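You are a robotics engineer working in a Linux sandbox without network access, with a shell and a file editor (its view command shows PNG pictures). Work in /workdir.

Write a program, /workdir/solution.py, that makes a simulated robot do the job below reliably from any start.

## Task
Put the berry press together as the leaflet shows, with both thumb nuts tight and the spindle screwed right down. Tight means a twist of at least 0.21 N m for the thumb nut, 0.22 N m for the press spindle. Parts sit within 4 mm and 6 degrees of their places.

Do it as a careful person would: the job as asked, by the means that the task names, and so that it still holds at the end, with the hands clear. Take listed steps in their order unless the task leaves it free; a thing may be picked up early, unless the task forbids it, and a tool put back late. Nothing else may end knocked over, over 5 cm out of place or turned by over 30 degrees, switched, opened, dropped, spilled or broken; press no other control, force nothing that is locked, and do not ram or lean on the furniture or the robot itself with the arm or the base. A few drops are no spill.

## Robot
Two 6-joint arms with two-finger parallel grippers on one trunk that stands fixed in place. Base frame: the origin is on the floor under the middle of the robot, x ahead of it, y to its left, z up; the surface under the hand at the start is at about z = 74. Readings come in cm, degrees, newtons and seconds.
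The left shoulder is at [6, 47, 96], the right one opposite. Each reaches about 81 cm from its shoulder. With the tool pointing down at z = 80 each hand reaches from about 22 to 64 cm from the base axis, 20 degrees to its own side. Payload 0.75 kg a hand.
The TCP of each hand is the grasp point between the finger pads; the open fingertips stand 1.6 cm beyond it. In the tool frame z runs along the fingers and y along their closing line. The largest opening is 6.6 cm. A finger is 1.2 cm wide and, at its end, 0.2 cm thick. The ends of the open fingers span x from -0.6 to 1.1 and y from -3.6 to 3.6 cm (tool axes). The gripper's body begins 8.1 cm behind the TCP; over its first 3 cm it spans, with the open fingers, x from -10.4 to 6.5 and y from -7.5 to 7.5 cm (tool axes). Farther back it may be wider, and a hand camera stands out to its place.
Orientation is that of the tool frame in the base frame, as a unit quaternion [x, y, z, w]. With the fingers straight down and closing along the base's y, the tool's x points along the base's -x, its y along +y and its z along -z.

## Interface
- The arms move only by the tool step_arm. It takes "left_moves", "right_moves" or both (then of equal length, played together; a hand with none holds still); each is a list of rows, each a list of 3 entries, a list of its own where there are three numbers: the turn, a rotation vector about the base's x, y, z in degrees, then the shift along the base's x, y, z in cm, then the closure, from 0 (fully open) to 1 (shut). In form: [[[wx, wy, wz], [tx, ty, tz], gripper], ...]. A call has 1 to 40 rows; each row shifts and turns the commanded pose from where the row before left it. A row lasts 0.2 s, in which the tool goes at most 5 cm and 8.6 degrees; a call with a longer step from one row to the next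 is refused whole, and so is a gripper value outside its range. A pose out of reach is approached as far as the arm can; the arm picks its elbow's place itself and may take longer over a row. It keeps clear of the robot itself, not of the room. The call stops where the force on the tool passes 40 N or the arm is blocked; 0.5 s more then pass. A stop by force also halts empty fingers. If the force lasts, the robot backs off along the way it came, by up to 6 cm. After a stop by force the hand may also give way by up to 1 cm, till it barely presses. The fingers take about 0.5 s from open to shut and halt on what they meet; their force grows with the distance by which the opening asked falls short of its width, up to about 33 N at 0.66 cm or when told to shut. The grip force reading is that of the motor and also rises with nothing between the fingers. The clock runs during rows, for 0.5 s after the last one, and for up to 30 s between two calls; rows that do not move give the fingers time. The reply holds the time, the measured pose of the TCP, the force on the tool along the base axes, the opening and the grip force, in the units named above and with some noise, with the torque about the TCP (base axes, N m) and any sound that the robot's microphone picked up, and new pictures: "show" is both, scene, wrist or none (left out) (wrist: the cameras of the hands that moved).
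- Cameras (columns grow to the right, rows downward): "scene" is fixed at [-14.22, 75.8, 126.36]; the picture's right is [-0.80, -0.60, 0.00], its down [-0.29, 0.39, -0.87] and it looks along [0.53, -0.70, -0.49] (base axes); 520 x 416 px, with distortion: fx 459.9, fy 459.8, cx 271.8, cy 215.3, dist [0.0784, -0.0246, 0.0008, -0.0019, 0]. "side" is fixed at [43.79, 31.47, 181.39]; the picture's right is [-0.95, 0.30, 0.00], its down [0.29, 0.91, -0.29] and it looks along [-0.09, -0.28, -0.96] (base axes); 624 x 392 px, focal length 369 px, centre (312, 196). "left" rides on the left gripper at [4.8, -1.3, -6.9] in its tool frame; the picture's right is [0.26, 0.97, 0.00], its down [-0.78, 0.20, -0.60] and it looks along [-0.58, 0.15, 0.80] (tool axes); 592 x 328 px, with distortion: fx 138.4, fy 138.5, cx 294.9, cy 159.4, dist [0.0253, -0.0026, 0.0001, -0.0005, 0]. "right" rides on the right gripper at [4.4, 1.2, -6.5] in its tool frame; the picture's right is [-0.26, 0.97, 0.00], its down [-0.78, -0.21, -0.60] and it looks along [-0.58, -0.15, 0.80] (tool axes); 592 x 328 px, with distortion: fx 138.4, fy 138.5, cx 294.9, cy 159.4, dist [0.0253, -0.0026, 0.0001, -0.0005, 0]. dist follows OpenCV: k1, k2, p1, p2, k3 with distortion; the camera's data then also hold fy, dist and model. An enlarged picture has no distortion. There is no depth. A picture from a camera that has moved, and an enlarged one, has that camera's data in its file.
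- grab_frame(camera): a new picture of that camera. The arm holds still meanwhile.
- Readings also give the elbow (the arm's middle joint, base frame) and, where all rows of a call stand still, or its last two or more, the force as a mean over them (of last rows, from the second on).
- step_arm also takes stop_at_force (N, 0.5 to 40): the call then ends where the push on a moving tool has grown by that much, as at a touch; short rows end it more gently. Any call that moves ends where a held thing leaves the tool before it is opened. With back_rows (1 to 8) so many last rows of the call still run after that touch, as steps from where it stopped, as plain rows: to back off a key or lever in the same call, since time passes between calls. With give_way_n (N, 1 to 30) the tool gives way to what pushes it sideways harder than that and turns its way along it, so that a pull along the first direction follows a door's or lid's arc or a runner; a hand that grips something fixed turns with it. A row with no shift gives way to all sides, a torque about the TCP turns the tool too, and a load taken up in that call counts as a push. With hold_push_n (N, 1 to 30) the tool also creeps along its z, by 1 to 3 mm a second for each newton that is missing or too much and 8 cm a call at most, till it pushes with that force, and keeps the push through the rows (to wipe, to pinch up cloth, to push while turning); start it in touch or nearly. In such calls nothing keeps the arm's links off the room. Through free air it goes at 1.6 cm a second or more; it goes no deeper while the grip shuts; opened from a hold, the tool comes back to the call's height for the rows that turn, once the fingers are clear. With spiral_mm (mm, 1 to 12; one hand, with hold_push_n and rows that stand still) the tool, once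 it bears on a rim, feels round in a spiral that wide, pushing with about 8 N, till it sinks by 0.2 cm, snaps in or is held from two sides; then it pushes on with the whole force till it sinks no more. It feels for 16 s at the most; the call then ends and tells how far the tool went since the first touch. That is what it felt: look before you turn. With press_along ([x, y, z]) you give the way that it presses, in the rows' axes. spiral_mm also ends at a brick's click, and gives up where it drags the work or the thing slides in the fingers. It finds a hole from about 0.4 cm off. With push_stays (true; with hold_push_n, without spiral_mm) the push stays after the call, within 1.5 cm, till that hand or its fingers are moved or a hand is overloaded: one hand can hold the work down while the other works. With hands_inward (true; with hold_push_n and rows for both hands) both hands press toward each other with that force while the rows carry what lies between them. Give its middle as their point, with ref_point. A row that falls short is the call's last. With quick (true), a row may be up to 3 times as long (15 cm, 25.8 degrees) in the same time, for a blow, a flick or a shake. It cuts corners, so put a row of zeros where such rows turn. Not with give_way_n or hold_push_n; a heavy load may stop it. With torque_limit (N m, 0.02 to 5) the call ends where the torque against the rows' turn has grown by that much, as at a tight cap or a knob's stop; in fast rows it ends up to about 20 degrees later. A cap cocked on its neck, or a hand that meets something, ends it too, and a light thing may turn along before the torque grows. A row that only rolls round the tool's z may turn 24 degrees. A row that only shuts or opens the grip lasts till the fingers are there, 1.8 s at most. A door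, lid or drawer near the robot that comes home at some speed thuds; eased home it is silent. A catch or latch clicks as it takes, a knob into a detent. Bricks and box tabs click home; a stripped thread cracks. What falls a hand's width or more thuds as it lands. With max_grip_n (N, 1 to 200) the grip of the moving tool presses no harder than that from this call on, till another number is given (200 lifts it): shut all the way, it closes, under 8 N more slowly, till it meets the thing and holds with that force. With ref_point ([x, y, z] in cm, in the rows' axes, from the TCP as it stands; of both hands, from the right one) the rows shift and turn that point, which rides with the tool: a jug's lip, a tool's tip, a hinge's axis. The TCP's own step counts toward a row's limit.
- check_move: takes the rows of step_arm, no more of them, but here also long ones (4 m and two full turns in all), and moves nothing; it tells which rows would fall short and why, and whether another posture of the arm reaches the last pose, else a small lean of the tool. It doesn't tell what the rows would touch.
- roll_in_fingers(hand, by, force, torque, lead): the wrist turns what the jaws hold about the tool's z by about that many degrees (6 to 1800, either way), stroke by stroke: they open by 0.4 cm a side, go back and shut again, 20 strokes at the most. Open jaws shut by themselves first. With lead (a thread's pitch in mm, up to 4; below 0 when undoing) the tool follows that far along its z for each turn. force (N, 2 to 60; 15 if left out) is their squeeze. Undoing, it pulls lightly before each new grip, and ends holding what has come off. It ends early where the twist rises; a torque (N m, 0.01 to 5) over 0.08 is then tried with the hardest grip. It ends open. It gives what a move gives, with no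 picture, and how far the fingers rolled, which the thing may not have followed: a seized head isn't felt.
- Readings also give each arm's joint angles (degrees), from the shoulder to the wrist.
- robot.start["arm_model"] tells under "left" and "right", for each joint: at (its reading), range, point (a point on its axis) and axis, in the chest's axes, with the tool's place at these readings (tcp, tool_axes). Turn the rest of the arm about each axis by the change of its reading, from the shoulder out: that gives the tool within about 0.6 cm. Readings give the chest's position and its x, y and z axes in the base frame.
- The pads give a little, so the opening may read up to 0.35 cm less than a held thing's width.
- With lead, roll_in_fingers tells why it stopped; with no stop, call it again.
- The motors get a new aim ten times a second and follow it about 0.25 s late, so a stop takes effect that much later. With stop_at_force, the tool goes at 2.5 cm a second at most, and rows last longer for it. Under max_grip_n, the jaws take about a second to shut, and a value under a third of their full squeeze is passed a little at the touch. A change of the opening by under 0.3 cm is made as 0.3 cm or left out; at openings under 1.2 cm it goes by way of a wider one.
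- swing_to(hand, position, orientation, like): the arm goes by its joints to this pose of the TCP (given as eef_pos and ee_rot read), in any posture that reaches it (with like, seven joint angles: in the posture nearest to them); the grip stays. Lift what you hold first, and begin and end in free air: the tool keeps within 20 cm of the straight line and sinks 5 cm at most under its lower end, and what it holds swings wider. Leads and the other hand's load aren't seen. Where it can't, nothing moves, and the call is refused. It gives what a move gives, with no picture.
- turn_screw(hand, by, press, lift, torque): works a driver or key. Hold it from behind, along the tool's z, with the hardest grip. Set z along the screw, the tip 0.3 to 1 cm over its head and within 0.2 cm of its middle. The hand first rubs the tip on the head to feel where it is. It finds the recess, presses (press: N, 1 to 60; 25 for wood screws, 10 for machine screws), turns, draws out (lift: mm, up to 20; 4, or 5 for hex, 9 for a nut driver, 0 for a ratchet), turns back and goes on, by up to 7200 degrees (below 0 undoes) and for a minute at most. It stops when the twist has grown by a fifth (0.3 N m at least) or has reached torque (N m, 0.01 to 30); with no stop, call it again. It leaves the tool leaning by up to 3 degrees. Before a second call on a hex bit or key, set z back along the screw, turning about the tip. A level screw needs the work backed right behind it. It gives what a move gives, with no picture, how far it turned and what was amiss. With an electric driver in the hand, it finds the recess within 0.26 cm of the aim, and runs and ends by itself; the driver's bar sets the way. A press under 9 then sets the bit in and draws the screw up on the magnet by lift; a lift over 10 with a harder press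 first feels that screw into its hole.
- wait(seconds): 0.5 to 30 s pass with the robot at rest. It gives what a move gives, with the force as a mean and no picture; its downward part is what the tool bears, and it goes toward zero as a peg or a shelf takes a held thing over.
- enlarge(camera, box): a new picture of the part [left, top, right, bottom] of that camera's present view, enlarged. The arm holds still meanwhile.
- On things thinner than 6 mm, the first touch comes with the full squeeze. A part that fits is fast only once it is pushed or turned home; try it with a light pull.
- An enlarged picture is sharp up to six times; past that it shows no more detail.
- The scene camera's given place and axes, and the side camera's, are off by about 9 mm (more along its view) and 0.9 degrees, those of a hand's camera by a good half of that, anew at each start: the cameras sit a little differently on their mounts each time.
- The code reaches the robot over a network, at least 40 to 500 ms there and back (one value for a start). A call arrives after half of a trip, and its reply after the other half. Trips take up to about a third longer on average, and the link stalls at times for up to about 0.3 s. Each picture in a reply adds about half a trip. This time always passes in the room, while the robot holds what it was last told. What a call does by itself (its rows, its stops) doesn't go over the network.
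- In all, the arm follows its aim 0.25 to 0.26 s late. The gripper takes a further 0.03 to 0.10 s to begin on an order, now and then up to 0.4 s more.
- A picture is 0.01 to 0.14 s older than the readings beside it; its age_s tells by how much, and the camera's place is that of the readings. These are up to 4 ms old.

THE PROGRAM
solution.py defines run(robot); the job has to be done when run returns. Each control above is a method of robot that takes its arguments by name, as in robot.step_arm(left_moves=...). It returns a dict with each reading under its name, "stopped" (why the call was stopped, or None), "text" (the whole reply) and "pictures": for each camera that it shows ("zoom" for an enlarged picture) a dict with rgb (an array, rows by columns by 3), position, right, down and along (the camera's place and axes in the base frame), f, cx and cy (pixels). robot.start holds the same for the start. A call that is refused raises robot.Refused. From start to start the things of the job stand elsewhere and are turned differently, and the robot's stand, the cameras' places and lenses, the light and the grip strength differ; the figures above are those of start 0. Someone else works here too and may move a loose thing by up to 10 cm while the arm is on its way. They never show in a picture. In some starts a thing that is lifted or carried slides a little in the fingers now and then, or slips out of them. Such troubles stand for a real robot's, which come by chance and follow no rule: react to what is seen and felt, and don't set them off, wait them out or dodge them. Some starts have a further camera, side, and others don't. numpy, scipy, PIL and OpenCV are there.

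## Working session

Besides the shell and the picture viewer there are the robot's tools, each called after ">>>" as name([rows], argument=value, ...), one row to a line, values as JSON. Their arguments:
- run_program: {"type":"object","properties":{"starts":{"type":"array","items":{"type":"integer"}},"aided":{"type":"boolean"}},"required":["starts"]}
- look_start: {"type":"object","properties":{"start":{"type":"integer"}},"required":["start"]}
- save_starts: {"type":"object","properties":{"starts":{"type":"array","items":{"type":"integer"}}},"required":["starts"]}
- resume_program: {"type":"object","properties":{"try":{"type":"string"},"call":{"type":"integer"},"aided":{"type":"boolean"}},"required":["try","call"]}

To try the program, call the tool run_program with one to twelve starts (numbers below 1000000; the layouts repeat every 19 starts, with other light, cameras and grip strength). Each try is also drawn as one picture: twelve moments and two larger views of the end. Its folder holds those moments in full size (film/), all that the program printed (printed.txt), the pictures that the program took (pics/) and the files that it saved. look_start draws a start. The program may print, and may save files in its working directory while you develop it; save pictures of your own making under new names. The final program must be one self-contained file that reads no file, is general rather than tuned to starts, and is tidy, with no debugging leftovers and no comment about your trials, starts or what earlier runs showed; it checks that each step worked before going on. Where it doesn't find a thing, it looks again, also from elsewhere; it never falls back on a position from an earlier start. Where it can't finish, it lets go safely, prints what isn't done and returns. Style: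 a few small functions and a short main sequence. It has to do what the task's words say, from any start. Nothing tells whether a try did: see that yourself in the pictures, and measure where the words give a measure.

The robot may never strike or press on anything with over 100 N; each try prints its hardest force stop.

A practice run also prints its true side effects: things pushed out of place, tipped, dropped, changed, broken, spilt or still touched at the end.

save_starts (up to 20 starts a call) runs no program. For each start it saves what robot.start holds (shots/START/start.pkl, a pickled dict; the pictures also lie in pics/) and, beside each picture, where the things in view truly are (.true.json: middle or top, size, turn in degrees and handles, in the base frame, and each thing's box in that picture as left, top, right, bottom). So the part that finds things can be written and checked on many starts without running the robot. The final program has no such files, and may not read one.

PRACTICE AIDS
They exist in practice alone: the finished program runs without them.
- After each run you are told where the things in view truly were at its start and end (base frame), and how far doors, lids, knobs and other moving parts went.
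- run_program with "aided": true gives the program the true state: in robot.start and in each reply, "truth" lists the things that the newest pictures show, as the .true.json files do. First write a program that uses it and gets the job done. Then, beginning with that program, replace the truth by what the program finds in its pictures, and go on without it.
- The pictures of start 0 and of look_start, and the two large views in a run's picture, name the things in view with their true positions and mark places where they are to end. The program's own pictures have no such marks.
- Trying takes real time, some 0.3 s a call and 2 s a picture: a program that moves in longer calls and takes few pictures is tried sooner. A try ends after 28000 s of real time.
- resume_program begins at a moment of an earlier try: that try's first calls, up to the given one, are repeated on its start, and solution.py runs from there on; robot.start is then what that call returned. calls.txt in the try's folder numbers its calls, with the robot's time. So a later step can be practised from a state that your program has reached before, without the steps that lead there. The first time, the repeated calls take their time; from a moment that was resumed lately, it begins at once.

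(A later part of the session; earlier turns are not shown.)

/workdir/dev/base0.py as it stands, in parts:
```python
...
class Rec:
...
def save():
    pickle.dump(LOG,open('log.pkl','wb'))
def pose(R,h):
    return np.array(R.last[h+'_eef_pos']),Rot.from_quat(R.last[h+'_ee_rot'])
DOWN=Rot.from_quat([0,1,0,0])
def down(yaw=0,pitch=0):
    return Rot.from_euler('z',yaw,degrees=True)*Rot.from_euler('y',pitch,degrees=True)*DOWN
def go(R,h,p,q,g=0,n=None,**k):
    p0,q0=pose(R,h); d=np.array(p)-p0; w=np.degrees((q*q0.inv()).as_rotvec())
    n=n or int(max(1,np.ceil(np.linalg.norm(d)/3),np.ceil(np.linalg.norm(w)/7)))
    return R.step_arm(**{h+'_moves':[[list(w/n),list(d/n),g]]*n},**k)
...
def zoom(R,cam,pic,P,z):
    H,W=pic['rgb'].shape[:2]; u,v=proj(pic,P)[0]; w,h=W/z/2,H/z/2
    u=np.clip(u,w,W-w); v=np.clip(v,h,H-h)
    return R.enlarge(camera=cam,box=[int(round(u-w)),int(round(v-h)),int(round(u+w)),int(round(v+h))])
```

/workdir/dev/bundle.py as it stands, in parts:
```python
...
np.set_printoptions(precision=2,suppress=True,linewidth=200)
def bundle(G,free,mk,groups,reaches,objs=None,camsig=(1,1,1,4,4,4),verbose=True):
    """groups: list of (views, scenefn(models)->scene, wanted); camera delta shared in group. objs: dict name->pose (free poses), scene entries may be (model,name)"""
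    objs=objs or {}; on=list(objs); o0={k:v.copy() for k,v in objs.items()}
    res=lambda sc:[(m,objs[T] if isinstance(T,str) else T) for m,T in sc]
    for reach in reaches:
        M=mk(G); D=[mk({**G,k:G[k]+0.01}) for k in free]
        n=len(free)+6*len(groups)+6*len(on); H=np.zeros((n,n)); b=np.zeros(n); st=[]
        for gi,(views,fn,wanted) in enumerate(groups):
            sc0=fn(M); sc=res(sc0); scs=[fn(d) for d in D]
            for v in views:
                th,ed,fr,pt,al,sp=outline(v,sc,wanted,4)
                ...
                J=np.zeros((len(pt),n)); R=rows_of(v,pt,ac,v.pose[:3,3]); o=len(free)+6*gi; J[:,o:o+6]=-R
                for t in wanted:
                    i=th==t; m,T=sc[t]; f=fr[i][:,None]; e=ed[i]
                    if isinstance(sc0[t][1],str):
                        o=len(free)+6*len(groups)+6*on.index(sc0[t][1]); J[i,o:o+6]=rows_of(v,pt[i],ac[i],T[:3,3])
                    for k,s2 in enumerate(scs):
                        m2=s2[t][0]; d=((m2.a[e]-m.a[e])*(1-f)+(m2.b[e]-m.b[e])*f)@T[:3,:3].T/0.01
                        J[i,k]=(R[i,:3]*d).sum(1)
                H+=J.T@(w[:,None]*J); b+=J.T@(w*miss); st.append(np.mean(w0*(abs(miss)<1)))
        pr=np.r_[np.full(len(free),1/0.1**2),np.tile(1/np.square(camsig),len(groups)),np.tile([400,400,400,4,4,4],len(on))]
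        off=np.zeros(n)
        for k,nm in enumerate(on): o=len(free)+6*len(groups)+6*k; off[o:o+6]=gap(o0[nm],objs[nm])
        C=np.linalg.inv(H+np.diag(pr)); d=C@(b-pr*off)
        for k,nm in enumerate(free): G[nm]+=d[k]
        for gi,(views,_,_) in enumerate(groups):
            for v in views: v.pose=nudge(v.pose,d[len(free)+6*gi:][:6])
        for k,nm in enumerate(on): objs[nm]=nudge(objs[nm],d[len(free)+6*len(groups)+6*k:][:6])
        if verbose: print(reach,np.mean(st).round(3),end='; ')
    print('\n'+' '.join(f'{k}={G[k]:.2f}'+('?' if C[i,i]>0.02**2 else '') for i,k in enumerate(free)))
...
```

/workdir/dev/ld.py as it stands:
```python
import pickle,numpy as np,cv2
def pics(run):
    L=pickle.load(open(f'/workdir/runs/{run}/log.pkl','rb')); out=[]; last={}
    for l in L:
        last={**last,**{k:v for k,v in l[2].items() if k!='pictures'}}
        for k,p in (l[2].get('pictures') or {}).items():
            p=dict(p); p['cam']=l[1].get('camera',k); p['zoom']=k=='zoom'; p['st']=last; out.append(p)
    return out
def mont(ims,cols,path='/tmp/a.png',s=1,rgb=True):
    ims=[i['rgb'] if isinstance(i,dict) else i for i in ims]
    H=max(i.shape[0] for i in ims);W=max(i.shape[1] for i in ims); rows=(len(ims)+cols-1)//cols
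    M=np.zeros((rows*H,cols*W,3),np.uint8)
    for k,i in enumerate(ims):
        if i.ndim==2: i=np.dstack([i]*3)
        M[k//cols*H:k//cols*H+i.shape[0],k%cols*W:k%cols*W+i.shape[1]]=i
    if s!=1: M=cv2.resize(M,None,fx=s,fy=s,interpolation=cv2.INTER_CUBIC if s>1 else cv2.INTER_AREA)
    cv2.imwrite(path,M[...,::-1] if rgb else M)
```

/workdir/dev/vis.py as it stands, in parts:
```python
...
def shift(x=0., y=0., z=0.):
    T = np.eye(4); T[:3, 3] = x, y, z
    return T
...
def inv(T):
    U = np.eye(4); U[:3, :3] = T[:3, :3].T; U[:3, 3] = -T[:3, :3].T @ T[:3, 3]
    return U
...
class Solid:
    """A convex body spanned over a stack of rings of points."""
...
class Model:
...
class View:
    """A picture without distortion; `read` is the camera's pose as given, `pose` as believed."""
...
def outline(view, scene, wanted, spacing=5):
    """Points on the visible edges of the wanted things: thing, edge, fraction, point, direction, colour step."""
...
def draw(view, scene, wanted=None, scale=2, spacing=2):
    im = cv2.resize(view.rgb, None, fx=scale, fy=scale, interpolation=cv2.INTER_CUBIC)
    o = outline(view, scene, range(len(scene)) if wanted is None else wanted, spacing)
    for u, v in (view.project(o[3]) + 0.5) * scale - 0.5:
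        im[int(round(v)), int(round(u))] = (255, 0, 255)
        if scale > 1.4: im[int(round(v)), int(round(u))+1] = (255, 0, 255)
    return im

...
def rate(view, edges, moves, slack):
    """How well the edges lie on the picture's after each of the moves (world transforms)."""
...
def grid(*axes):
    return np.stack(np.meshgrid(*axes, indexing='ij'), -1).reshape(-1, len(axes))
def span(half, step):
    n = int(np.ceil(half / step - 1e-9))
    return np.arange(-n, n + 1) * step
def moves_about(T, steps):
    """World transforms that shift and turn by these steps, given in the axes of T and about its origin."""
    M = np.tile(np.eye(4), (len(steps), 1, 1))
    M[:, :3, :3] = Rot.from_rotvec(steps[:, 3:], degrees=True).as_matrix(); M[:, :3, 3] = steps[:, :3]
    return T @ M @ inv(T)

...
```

View /tmp/a.png

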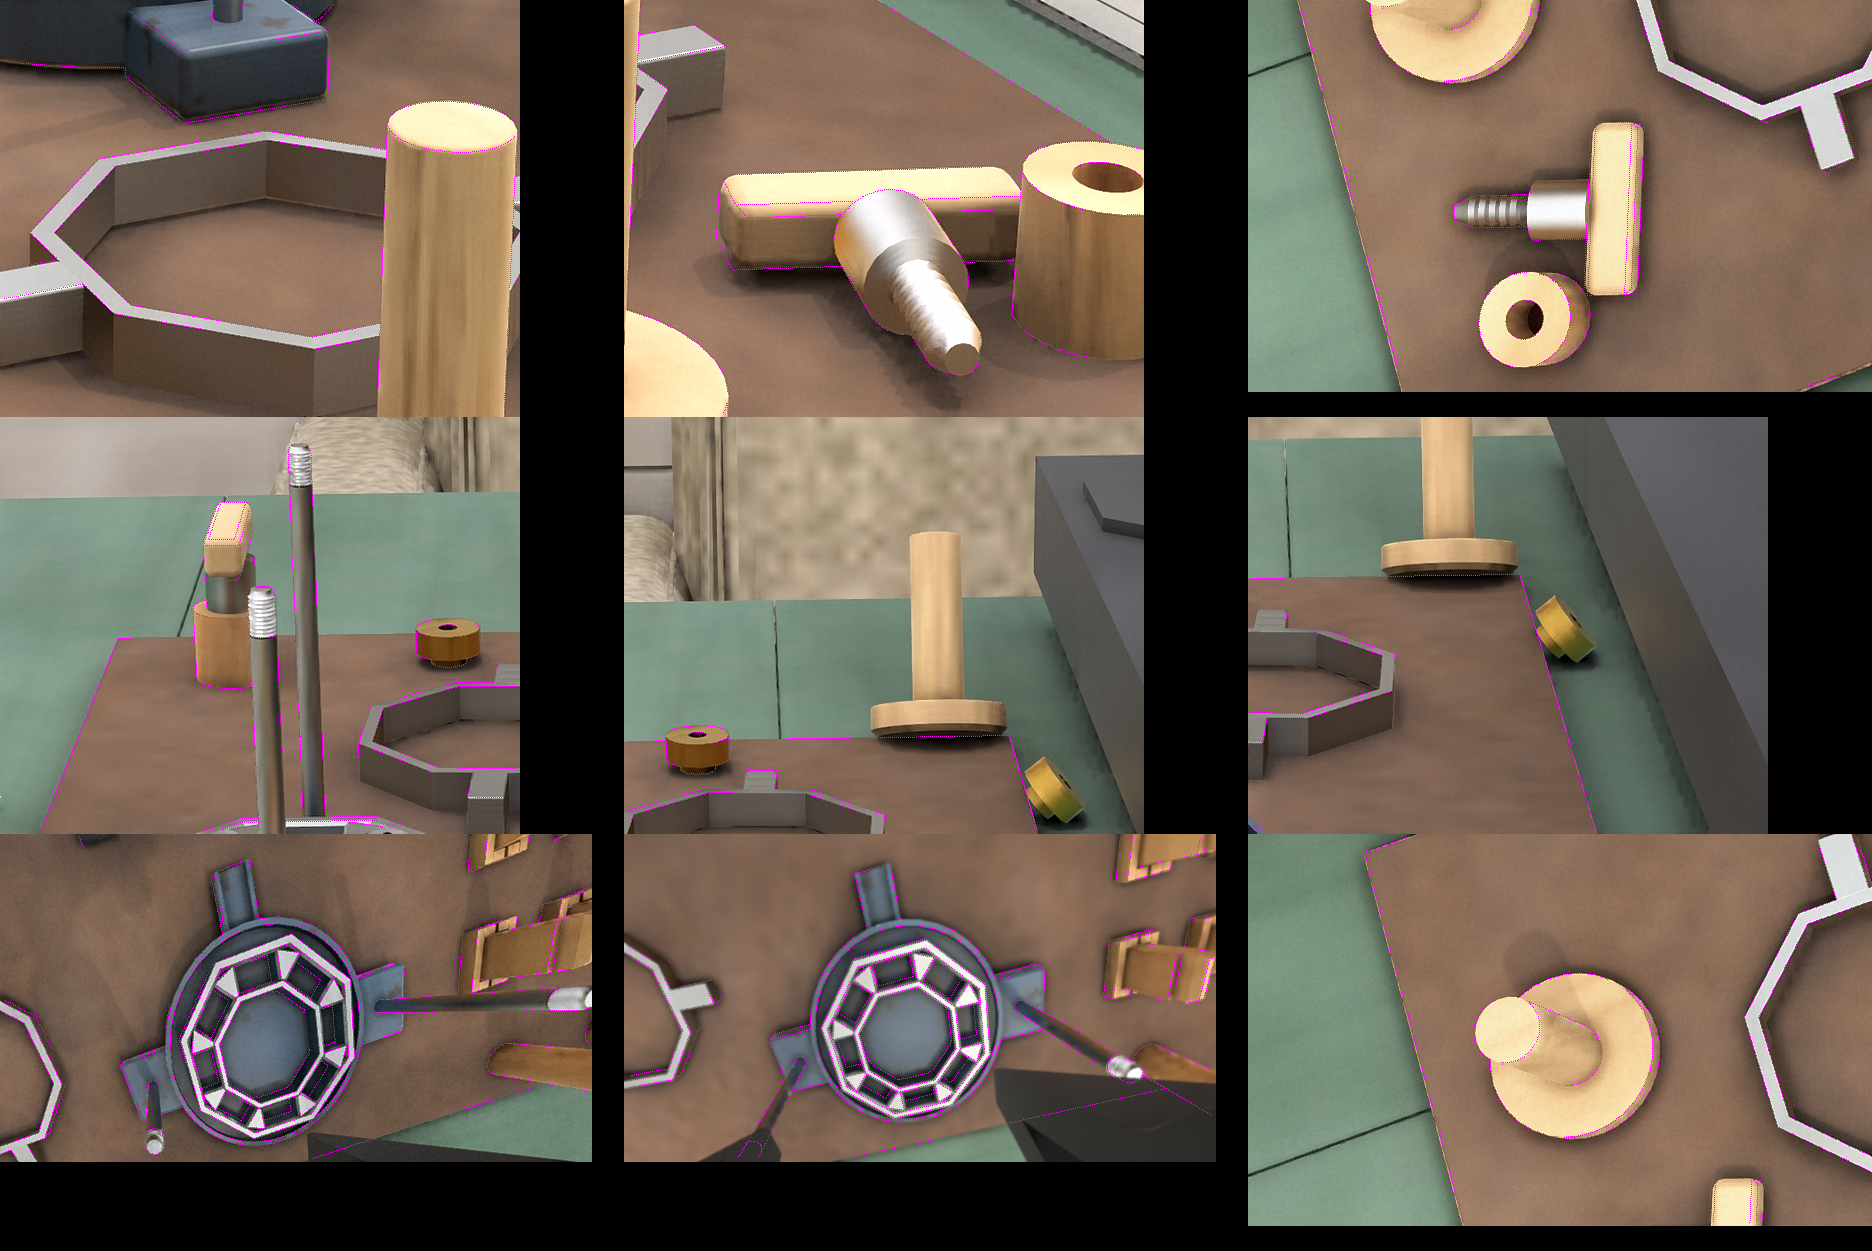

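```bash
cd /workdir
cat dev/base0.py > solution.py; cat >> solution.py <<'E'
def run(robot):
    R=Rec(robot); t0=time.time()
    go(R,'left',[28,48,112],down()); go(R,'right',[28,-48,112],down())
    pic=R.grab_frame(camera='scene')['pictures']['scene']
    h='left'; P=np.array([36,24,92.])
    for yaw,g in ((0,0),(0,1),(90,1),(90,0),(-90,0.6),(45,0.6)):
        go(R,h,P+[0,0,2],down(yaw),g); r=go(R,h,P,down(yaw),g,n=5,show='wrist')
        R.enlarge(camera=h,box=[148,82,444,246])
        zoom(R,'scene',pic,P+[0,0,8],1.8); zoom(R,'scene',pic,P+[0,0,3],4.5)
    go(R,h,[36,24,100],down(0),1)
    rng=np.random.default_rng(0)
    for i in range(60):
        s=rng.choice([0.2,0.5,2]); d=rng.normal(size=3)*s; w=rng.normal(size=3)*s*1.5
        p0,q0=pose(R,h); d+=0.2*(np.array([40,18,100])-p0); w+=0.2*np.degrees((down()*q0.inv()).as_rotvec())
        R.step_arm(left_moves=[[list(w/3),list(d/3),1]]*3)
        if i%10==0:
            for k in (1,3,10): R.wait(seconds=k)
    print(time.time()-t0)
    save()
E
```

```text
(no output)
```

>>> run_program(starts=[8], aided=true)

```text
start 8: the program crashed; ended at 25 s after 25 calls; force stops 0; side effects: none; picture: runs/005_start8/film.png
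truly, at the start (base frame, cm): oak stave middle [32.5, 19.0, 79.3], turned -90.0 degrees; oak stave middle [32.5, 24.5, 79.3], turned -90.0 degrees; oak stave middle [32.5, 30.0, 79.3], turned -90.0 degrees; oak stave middle [32.5, 35.5, 79.3], turned -90.0 degrees; oak stave middle [39.5, 19.0, 79.3], turned -90.0 degrees; oak stave middle [39.5, 24.5, 79.3], turned -90.0 degrees; oak stave middle [39.5, 30.0, 79.3], turned -90.0 degrees; oak stave middle [39.5, 35.5, 79.3], turned -90.0 degrees; basket hoop middle [33.3, -19.3, 76.0], turned 176.0 degrees; press ram middle [24.4, -39.0, 79.5], turned -169.0 degrees; press beam middle [25.0, 27.0, 76.2], turned -90.0 degrees; hollow post middle [47.5, 22.0, 80.7], turned -90.0 degrees; hollow post middle [47.5, 30.0, 80.7], turned -90.0 degrees; thumb nut middle [20.0, -28.0, 75.3], turned 54.0 degrees; thumb nut middle [35.6, -32.6, 76.0], turned 156.0 degrees; press spindle middle [45.0, -31.0, 78.9], turned -90.0 degrees
truly, at the end (base frame, cm): oak stave middle [32.5, 19.0, 79.3], turned -90.0 degrees; oak stave middle [32.5, 24.5, 79.3], turned -90.0 degrees; oak stave middle [32.5, 30.0, 79.3], turned -90.0 degrees; oak stave middle [32.5, 35.5, 79.3], turned -90.0 degrees; oak stave middle [39.5, 19.0, 79.3], turned -90.0 degrees; oak stave middle [39.5, 24.5, 79.3], turned -90.0 degrees; oak stave middle [39.5, 30.0, 79.3], turned -90.0 degrees; oak stave middle [39.5, 35.5, 79.3], turned -90.0 degrees; basket hoop middle [33.3, -19.3, 76.0], turned 176.0 degrees; press ram middle [24.4, -39.0, 79.5], turned -169.0 degrees; press beam middle [25.0, 27.0, 76.2], turned -90.0 degrees; hollow post middle [47.5, 22.0, 80.7], turned -90.0 degrees; hollow post middle [47.5, 30.0, 80.7], turned -90.0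 degrees; thumb nut middle [20.0, -28.0, 75.3], turned 54.0 degrees; thumb nut middle [35.6, -32.6, 76.0], turned 156.0 degrees; press spindle middle [45.0, -31.0, 78.9], turned -90.0 degrees
Traceback (most recent call last):
  File "solution.py", line 41, in run
    go(R,h,P+[0,0,2],down(yaw),g); r=go(R,h,P,down(yaw),g,n=5,show='wrist')
                                     ~~^^^^^^^^^^^^^^^^^^^^^^^^^^^^^^^^^^^^
  File "solution.py", line 23, in go
    return R.step_arm(**{h+'_moves':[[list(w/n),list(d/n),g]]*n},**k)
           ~~~~~~~~~~^^^^^^^^^^^^^^^^^^^^^^^^^^^^^^^^^^^^^^^^^^^^^^^^
  File "solution.py", line 11, in g
    t=time.time(); r=f(**k); LOG.append((n,k,r,time.time()-t)); s.last.update(r); return r
                     ~^^^^^
Refused: row 1 steps farther than a row can; nothing moved
```

```bash
cd /workdir/dev; python3 -c "
from ld import *
P=pics('005_start8'); print(len(P))
mont([P[i] for i in (7,11,15,8,16,20)],3,s=1.2)
mont([P[i] for i in (5,6,9,10,21,22)],2,'/tmp/b.png',s=1.3)"
```

```text
Traceback (most recent call last):
  File "<string>", line 3, in <module>
    P=pics('005_start8'); print(len(P))
  File "/workdir/dev/ld.py", line 3, in pics
    L=pickle.load(open(f'/workdir/runs/{run}/log.pkl','rb')); out=[]; last={}
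                  ~~~~^^^^^^^^^^^^^^^^^^^^^^^^^^^^^^^^^^^^^
FileNotFoundError: [Errno 2] No such file or directory: '/workdir/runs/005_start8/log.pkl'
```

View /tmp/a.png

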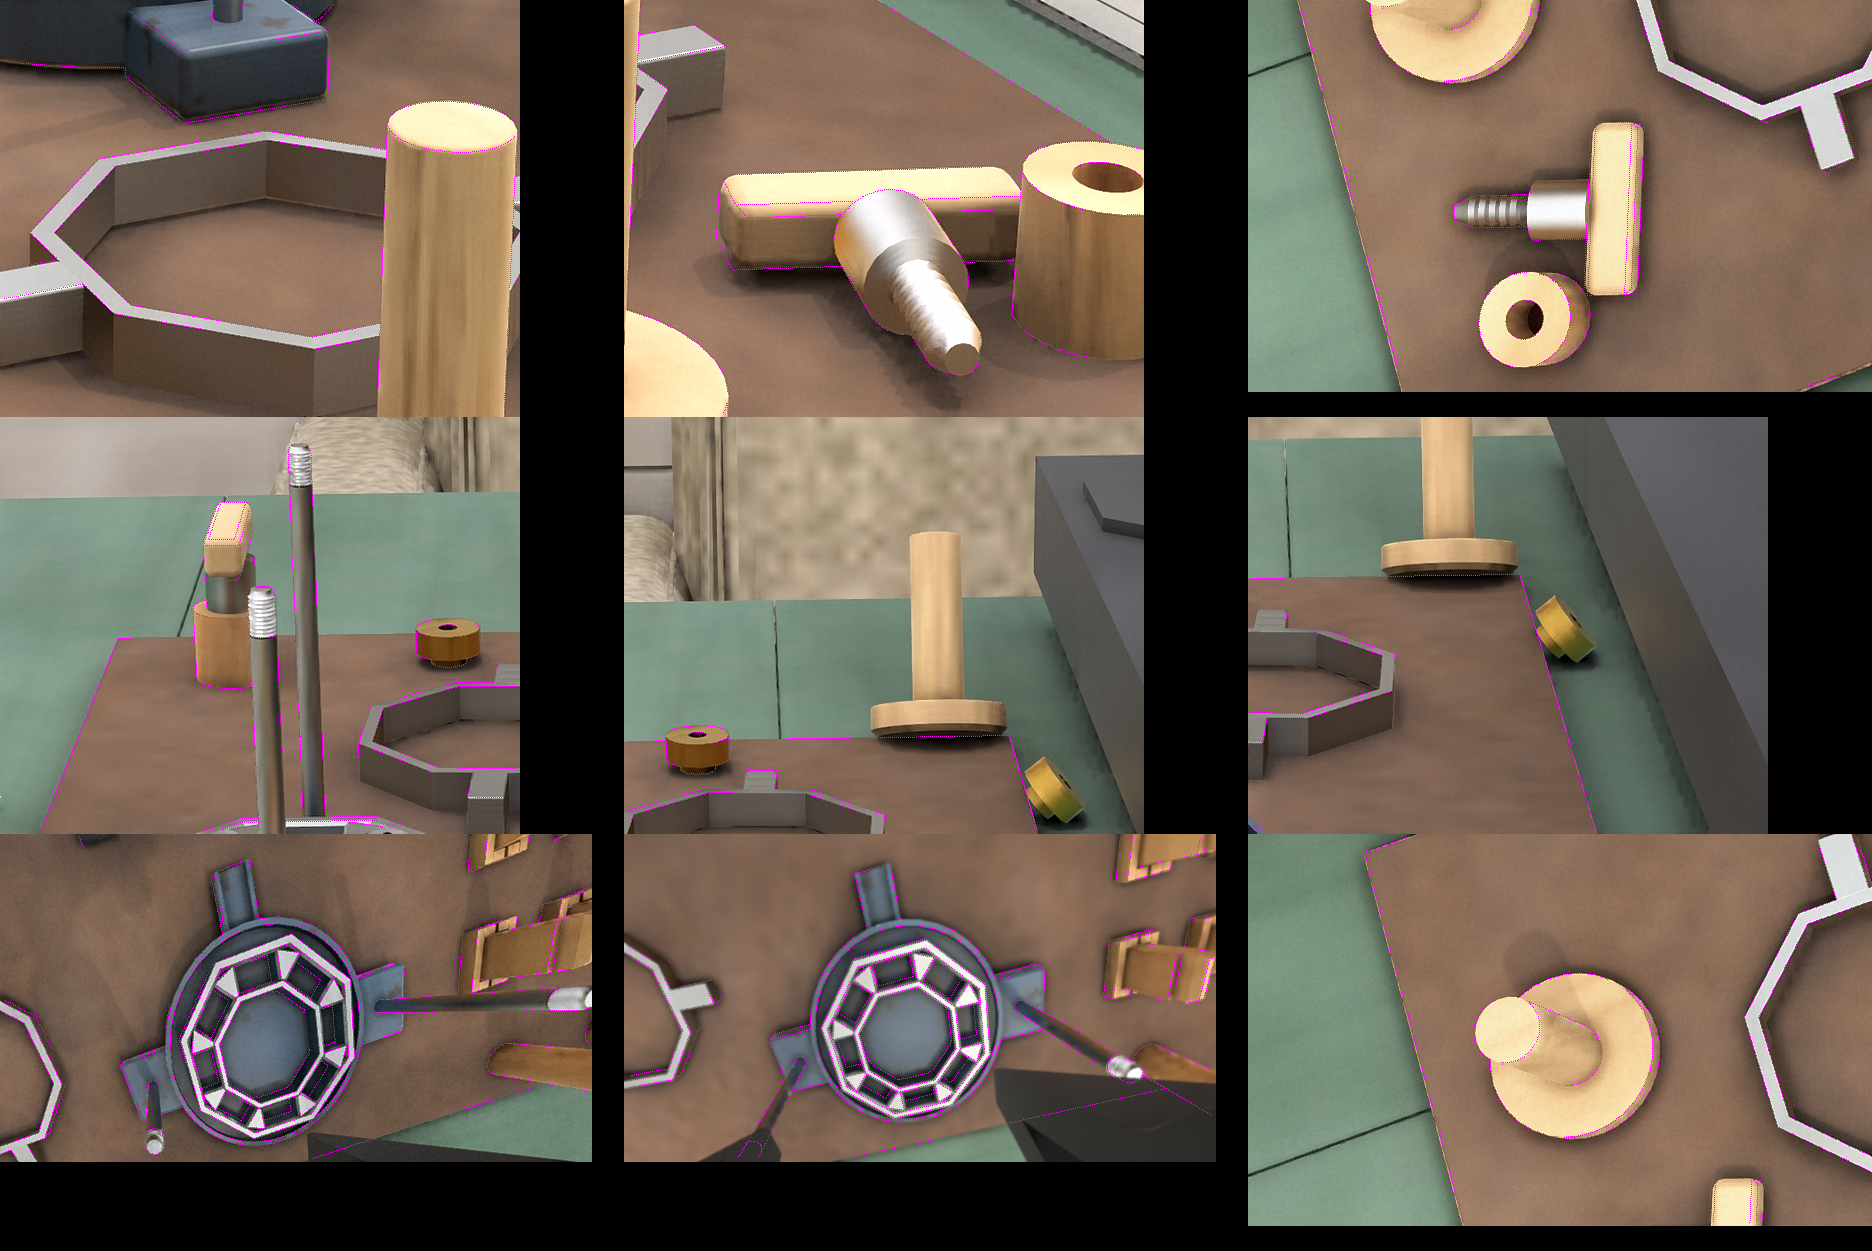

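```bash
cd /workdir; sed -i 's/((0,0),(0,1),(90,1),(90,0),(-90,0.6),(45,0.6))/((0,0),(0,1),(-90,1),(-90,0),(0,0.6),(80,0.6))/' solution.py; rm /tmp/a.png /tmp/b.png
```

```text
(no output)
```

>>> run_program(starts=[8], aided=true)

```text
start 8: the program ran to its end; ended at 202 s after 112 calls; force stops 0; side effects: none; picture: runs/006_start8/film.png
truly, at the start (base frame, cm): oak stave middle [32.5, 19.0, 79.3], turned -90.0 degrees; oak stave middle [32.5, 24.5, 79.3], turned -90.0 degrees; oak stave middle [32.5, 30.0, 79.3], turned -90.0 degrees; oak stave middle [32.5, 35.5, 79.3], turned -90.0 degrees; oak stave middle [39.5, 19.0, 79.3], turned -90.0 degrees; oak stave middle [39.5, 24.5, 79.3], turned -90.0 degrees; oak stave middle [39.5, 30.0, 79.3], turned -90.0 degrees; oak stave middle [39.5, 35.5, 79.3], turned -90.0 degrees; basket hoop middle [33.3, -19.3, 76.0], turned 176.0 degrees; press ram middle [24.4, -39.0, 79.5], turned -169.0 degrees; press beam middle [25.0, 27.0, 76.2], turned -90.0 degrees; hollow post middle [47.5, 22.0, 80.7], turned -90.0 degrees; hollow post middle [47.5, 30.0, 80.7], turned -90.0 degrees; thumb nut middle [20.0, -28.0, 75.3], turned 54.0 degrees; thumb nut middle [35.6, -32.6, 76.0], turned 156.0 degrees; press spindle middle [45.0, -31.0, 78.9], turned -90.0 degrees
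truly, at the end (base frame, cm): oak stave middle [32.5, 19.0, 79.3], turned -90.0 degrees; oak stave middle [32.5, 24.5, 79.3], turned -90.0 degrees; oak stave middle [32.5, 30.0, 79.3], turned -90.0 degrees; oak stave middle [32.5, 35.5, 79.3], turned -90.0 degrees; oak stave middle [39.5, 19.0, 79.3], turned -90.0 degrees; oak stave middle [39.5, 24.5, 79.3], turned -90.0 degrees; oak stave middle [39.5, 30.0, 79.3], turned -90.0 degrees; oak stave middle [39.5, 35.5, 79.3], turned -90.0 degrees; basket hoop middle [33.3, -19.3, 76.0], turned 176.0 degrees; press ram middle [24.4, -39.0, 79.5], turned -169.0 degrees; press beam middle [25.0, 27.0, 76.2], turned -90.0 degrees; hollow post middle [47.5, 22.0, 80.7], turned -90.0 degrees; hollow post middle [47.5, 30.0, 80.7], turned -90.0 degrees; thumb nut middle [20.0, -28.0, 75.3], turned 54.0 degrees; thumb nut middle [35.6, -32.6, 76.0], turned 156.0 degrees; press spindle middle [45.0, -31.0, 78.9], turned -90.0 degrees
140.52765440940857
```

```bash
cd /workdir/dev; python3 -c "
from ld import *
P=pics('006_start8'); print(len(P))
mont([P[i] for i in (7,11,15,8,16,20)],3,s=1.2)
mont([P[i] for i in (5,6,9,10,21,22)],2,'/tmp/b.png',s=1.3)"
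```

```text
29
```

View /tmp/a.png

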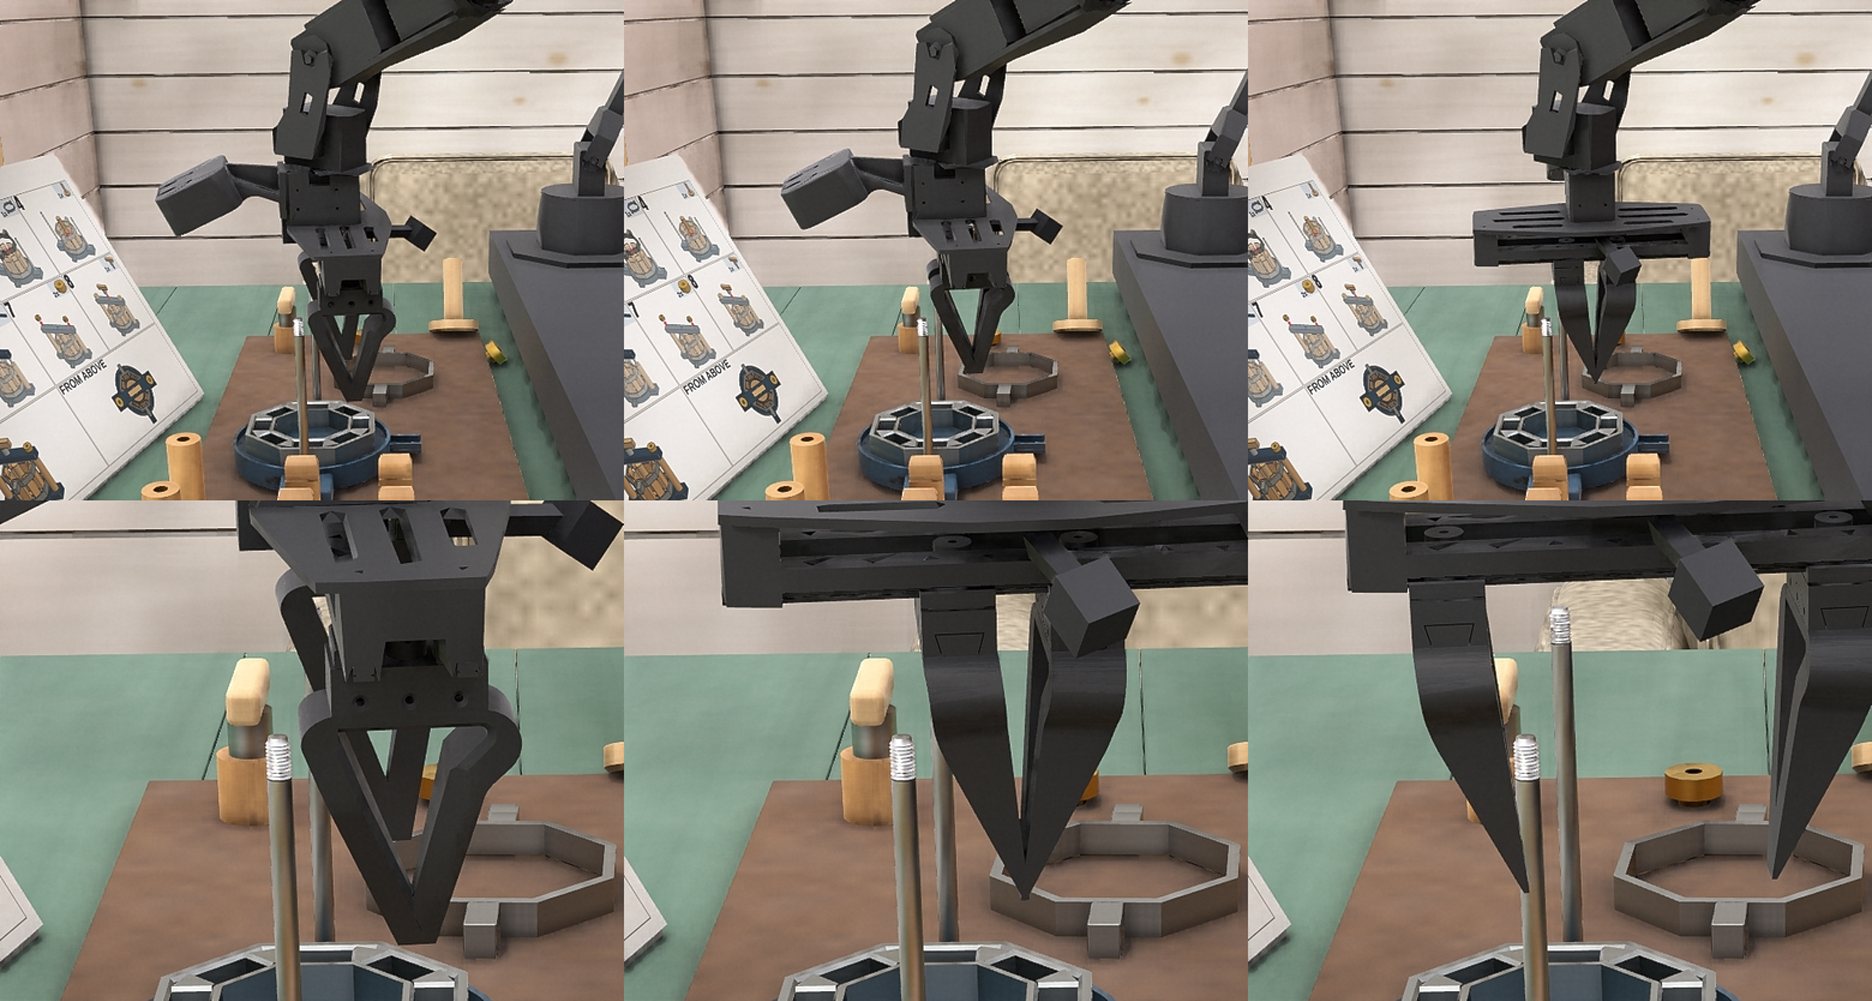

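```bash
cd /workdir/dev; python3 - <<'E'
s=open('bundle.py').read()
s=s.replace("objs=objs or {};","c0=[g[0][0].pose.copy() if not hasattr(g[0][0],'prior') else g[0][0].prior for g in groups]; objs=objs or {};")
s=s.replace("        off=np.zeros(n)\n","        off=np.zeros(n)\n        for gi,g in enumerate(groups):\n            if hasattr(g[0][0],'prior'): off[len(free)+6*gi:][:6]=gap(c0[gi],g[0][0].pose)\n")
s=s.replace("H+=J.T@(w[:,None]*J); b+=J.T@(w*miss)","w=w*WT; H+=J.T@(w[:,None]*J); b+=J.T@(w*miss)").replace("def bundle(","WT=0.5\ndef bundle(")
open('bundle.py','w').write(s)
E
cat > t3.py <<'E'
from bundle import *
def toolpose(st,h):
    T=np.eye(4); T[:3,:3]=Rot.from_quat(st[h+'_ee_rot']).as_matrix(); T[:3,3]=st[h+'_eef_pos']; return T
F=dict(z0=1.6,a0=-0.6,b0=0.6,i0=0.0,o0=0.2, a1=-2.4,b1=2.4,i1=0.45,o1=2.3, a2=-2.9,b2=2.9,i2=0.55,o2=2.7, a3=-2.4,b3=2.4,i3=0.6,o3=2.7)
def mk(F):
    Z=[F['z0'],-3.5,-5,-6.2]
    out={}
    for s in(1,-1):
        R=[[(F[f'a{k}'],s*F[f'i{k}'],z),(F[f'b{k}'],s*F[f'i{k}'],z),(F[f'b{k}'],s*F[f'o{k}'],z),(F[f'a{k}'],s*F[f'o{k}'],z)] for k,z in enumerate(Z)]
        out[s]=Model([Solid('dark',R[:2]),Solid('dark',R[1:3]),Solid('dark',R[2:])])
    out[0]=BACK
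    return out
BACK=Model([box('tip',(-300,300),(-300,300),(30,31)),box('tip',(-31,-30),(-300,300),(-300,300))])
groups=[]
def add(ps,h):
    vs=[]
    for p in ps:
        v=View(p); v.pose=inv(toolpose(p['st'],h))@v.read; v.prior=v.pose.copy(); v.g=p['st'][h+'_finger_gap']; vs.append(v)
    for v in vs: v.pose=vs[0].pose.copy()
    return vs
import bundle as B
sc=lambda M,g:[(M[1],shift(0,g/2)),(M[-1],shift(0,-g/2)),(M[0],np.eye(4))]
for s in range(19):
    d=pickle.load(open(f'../shots/{s}/start.pkl','rb'))
    for h in('left','right'): groups.append(add([{**d['pictures'][h],'st':d}],h))
P=pics('006_start8'); groups.append(add([p for p in P if p['cam']=='left'],'left'))
P=pics('003_start3'); groups.append(add([p for p in P if p['cam']=='right'],'right'))
M=mk(F)
for vs in groups:
    v=vs[0]; e=outline(v,sc(M,v.g),[0,1],3); keep=e[3][:,2]>-3.5; e=[x[keep] for x in e]
    Mv=moves_about(np.eye(4),grid(span(1.2,.15),span(1.2,.15),span(1.2,.15),[0],[0],[0])); r=rate(v,e,Mv,2)
    D=inv(Mv[r.argmax()])@v.pose
    for v in vs: v.pose=D.copy(); v.maps={}
# scene depends on view: wrap
class G2(list): pass
gs=[]
import types
def outline2(v,scn,wanted,spacing):
    scn[0]=(scn[0][0],shift(0,v.g/2)); scn[1]=(scn[1][0],shift(0,-v.g/2))
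    return outline(v,scn,wanted,spacing)
B.outline=outline2
gs=[(vs,lambda M:sc(M,6.6),[0,1]) for vs in groups]
bundle(F,list(F),mk,gs,[.5,.4,.4,.3,.3,.3,.2,.2,.2,.15,.15,.1,.1],camsig=(.3,.3,.3,.35,.35,.35))
D=np.array([gap(vs[0].prior,vs[0].pose) for vs in groups]); print(D.mean(0),D.std(0)); print(np.array([vs[0].pose[:3,3] for vs in groups]).reshape(-1,2,3)[:19].std(0),np.array([vs[0].prior[:3,3] for vs in groups]).reshape(-1,2,3)[:19].std(0))
M=mk(F); mont([draw(v,sc(M,v.g),[0,1],1.5) for v in [groups[0][0],groups[9][0]]+[groups[-2][i] for i in(2,3,4,10)]],2)
pickle.dump(F,open('/tmp/F.pkl','wb'))
E
export OMP_NUM_THREADS=1; python3 t3.py
```

```text
0.5 0.192; 0.4 0.357; 0.4 0.378; 0.3 0.399; 0.3 0.414; 0.3 0.436; 0.2 0.459; 0.2 0.477; 0.2 0.504; 0.15 0.535; 0.15 0.556; 0.1 0.576; 0.1 0.584; 
z0=1.69? a0=-0.03? b0=0.97? i0=-0.05 o0=0.06 a1=-1.83? b1=2.06? i1=0.44 o1=2.24 a2=-2.25? b2=3.22? i2=0.53 o2=3.02? a3=-2.87? b3=2.27? i3=0.84? o3=4.08?
[ 0.    0.02  0.35  0.02  0.05 -0.01] [0.37 0.35 0.32 0.18 0.16 0.26]
[[0.35 0.35 0.34]
 [0.34 0.31 0.26]] [[0.05 0.05 0.01]
 [0.09 0.04 0.1 ]]
```

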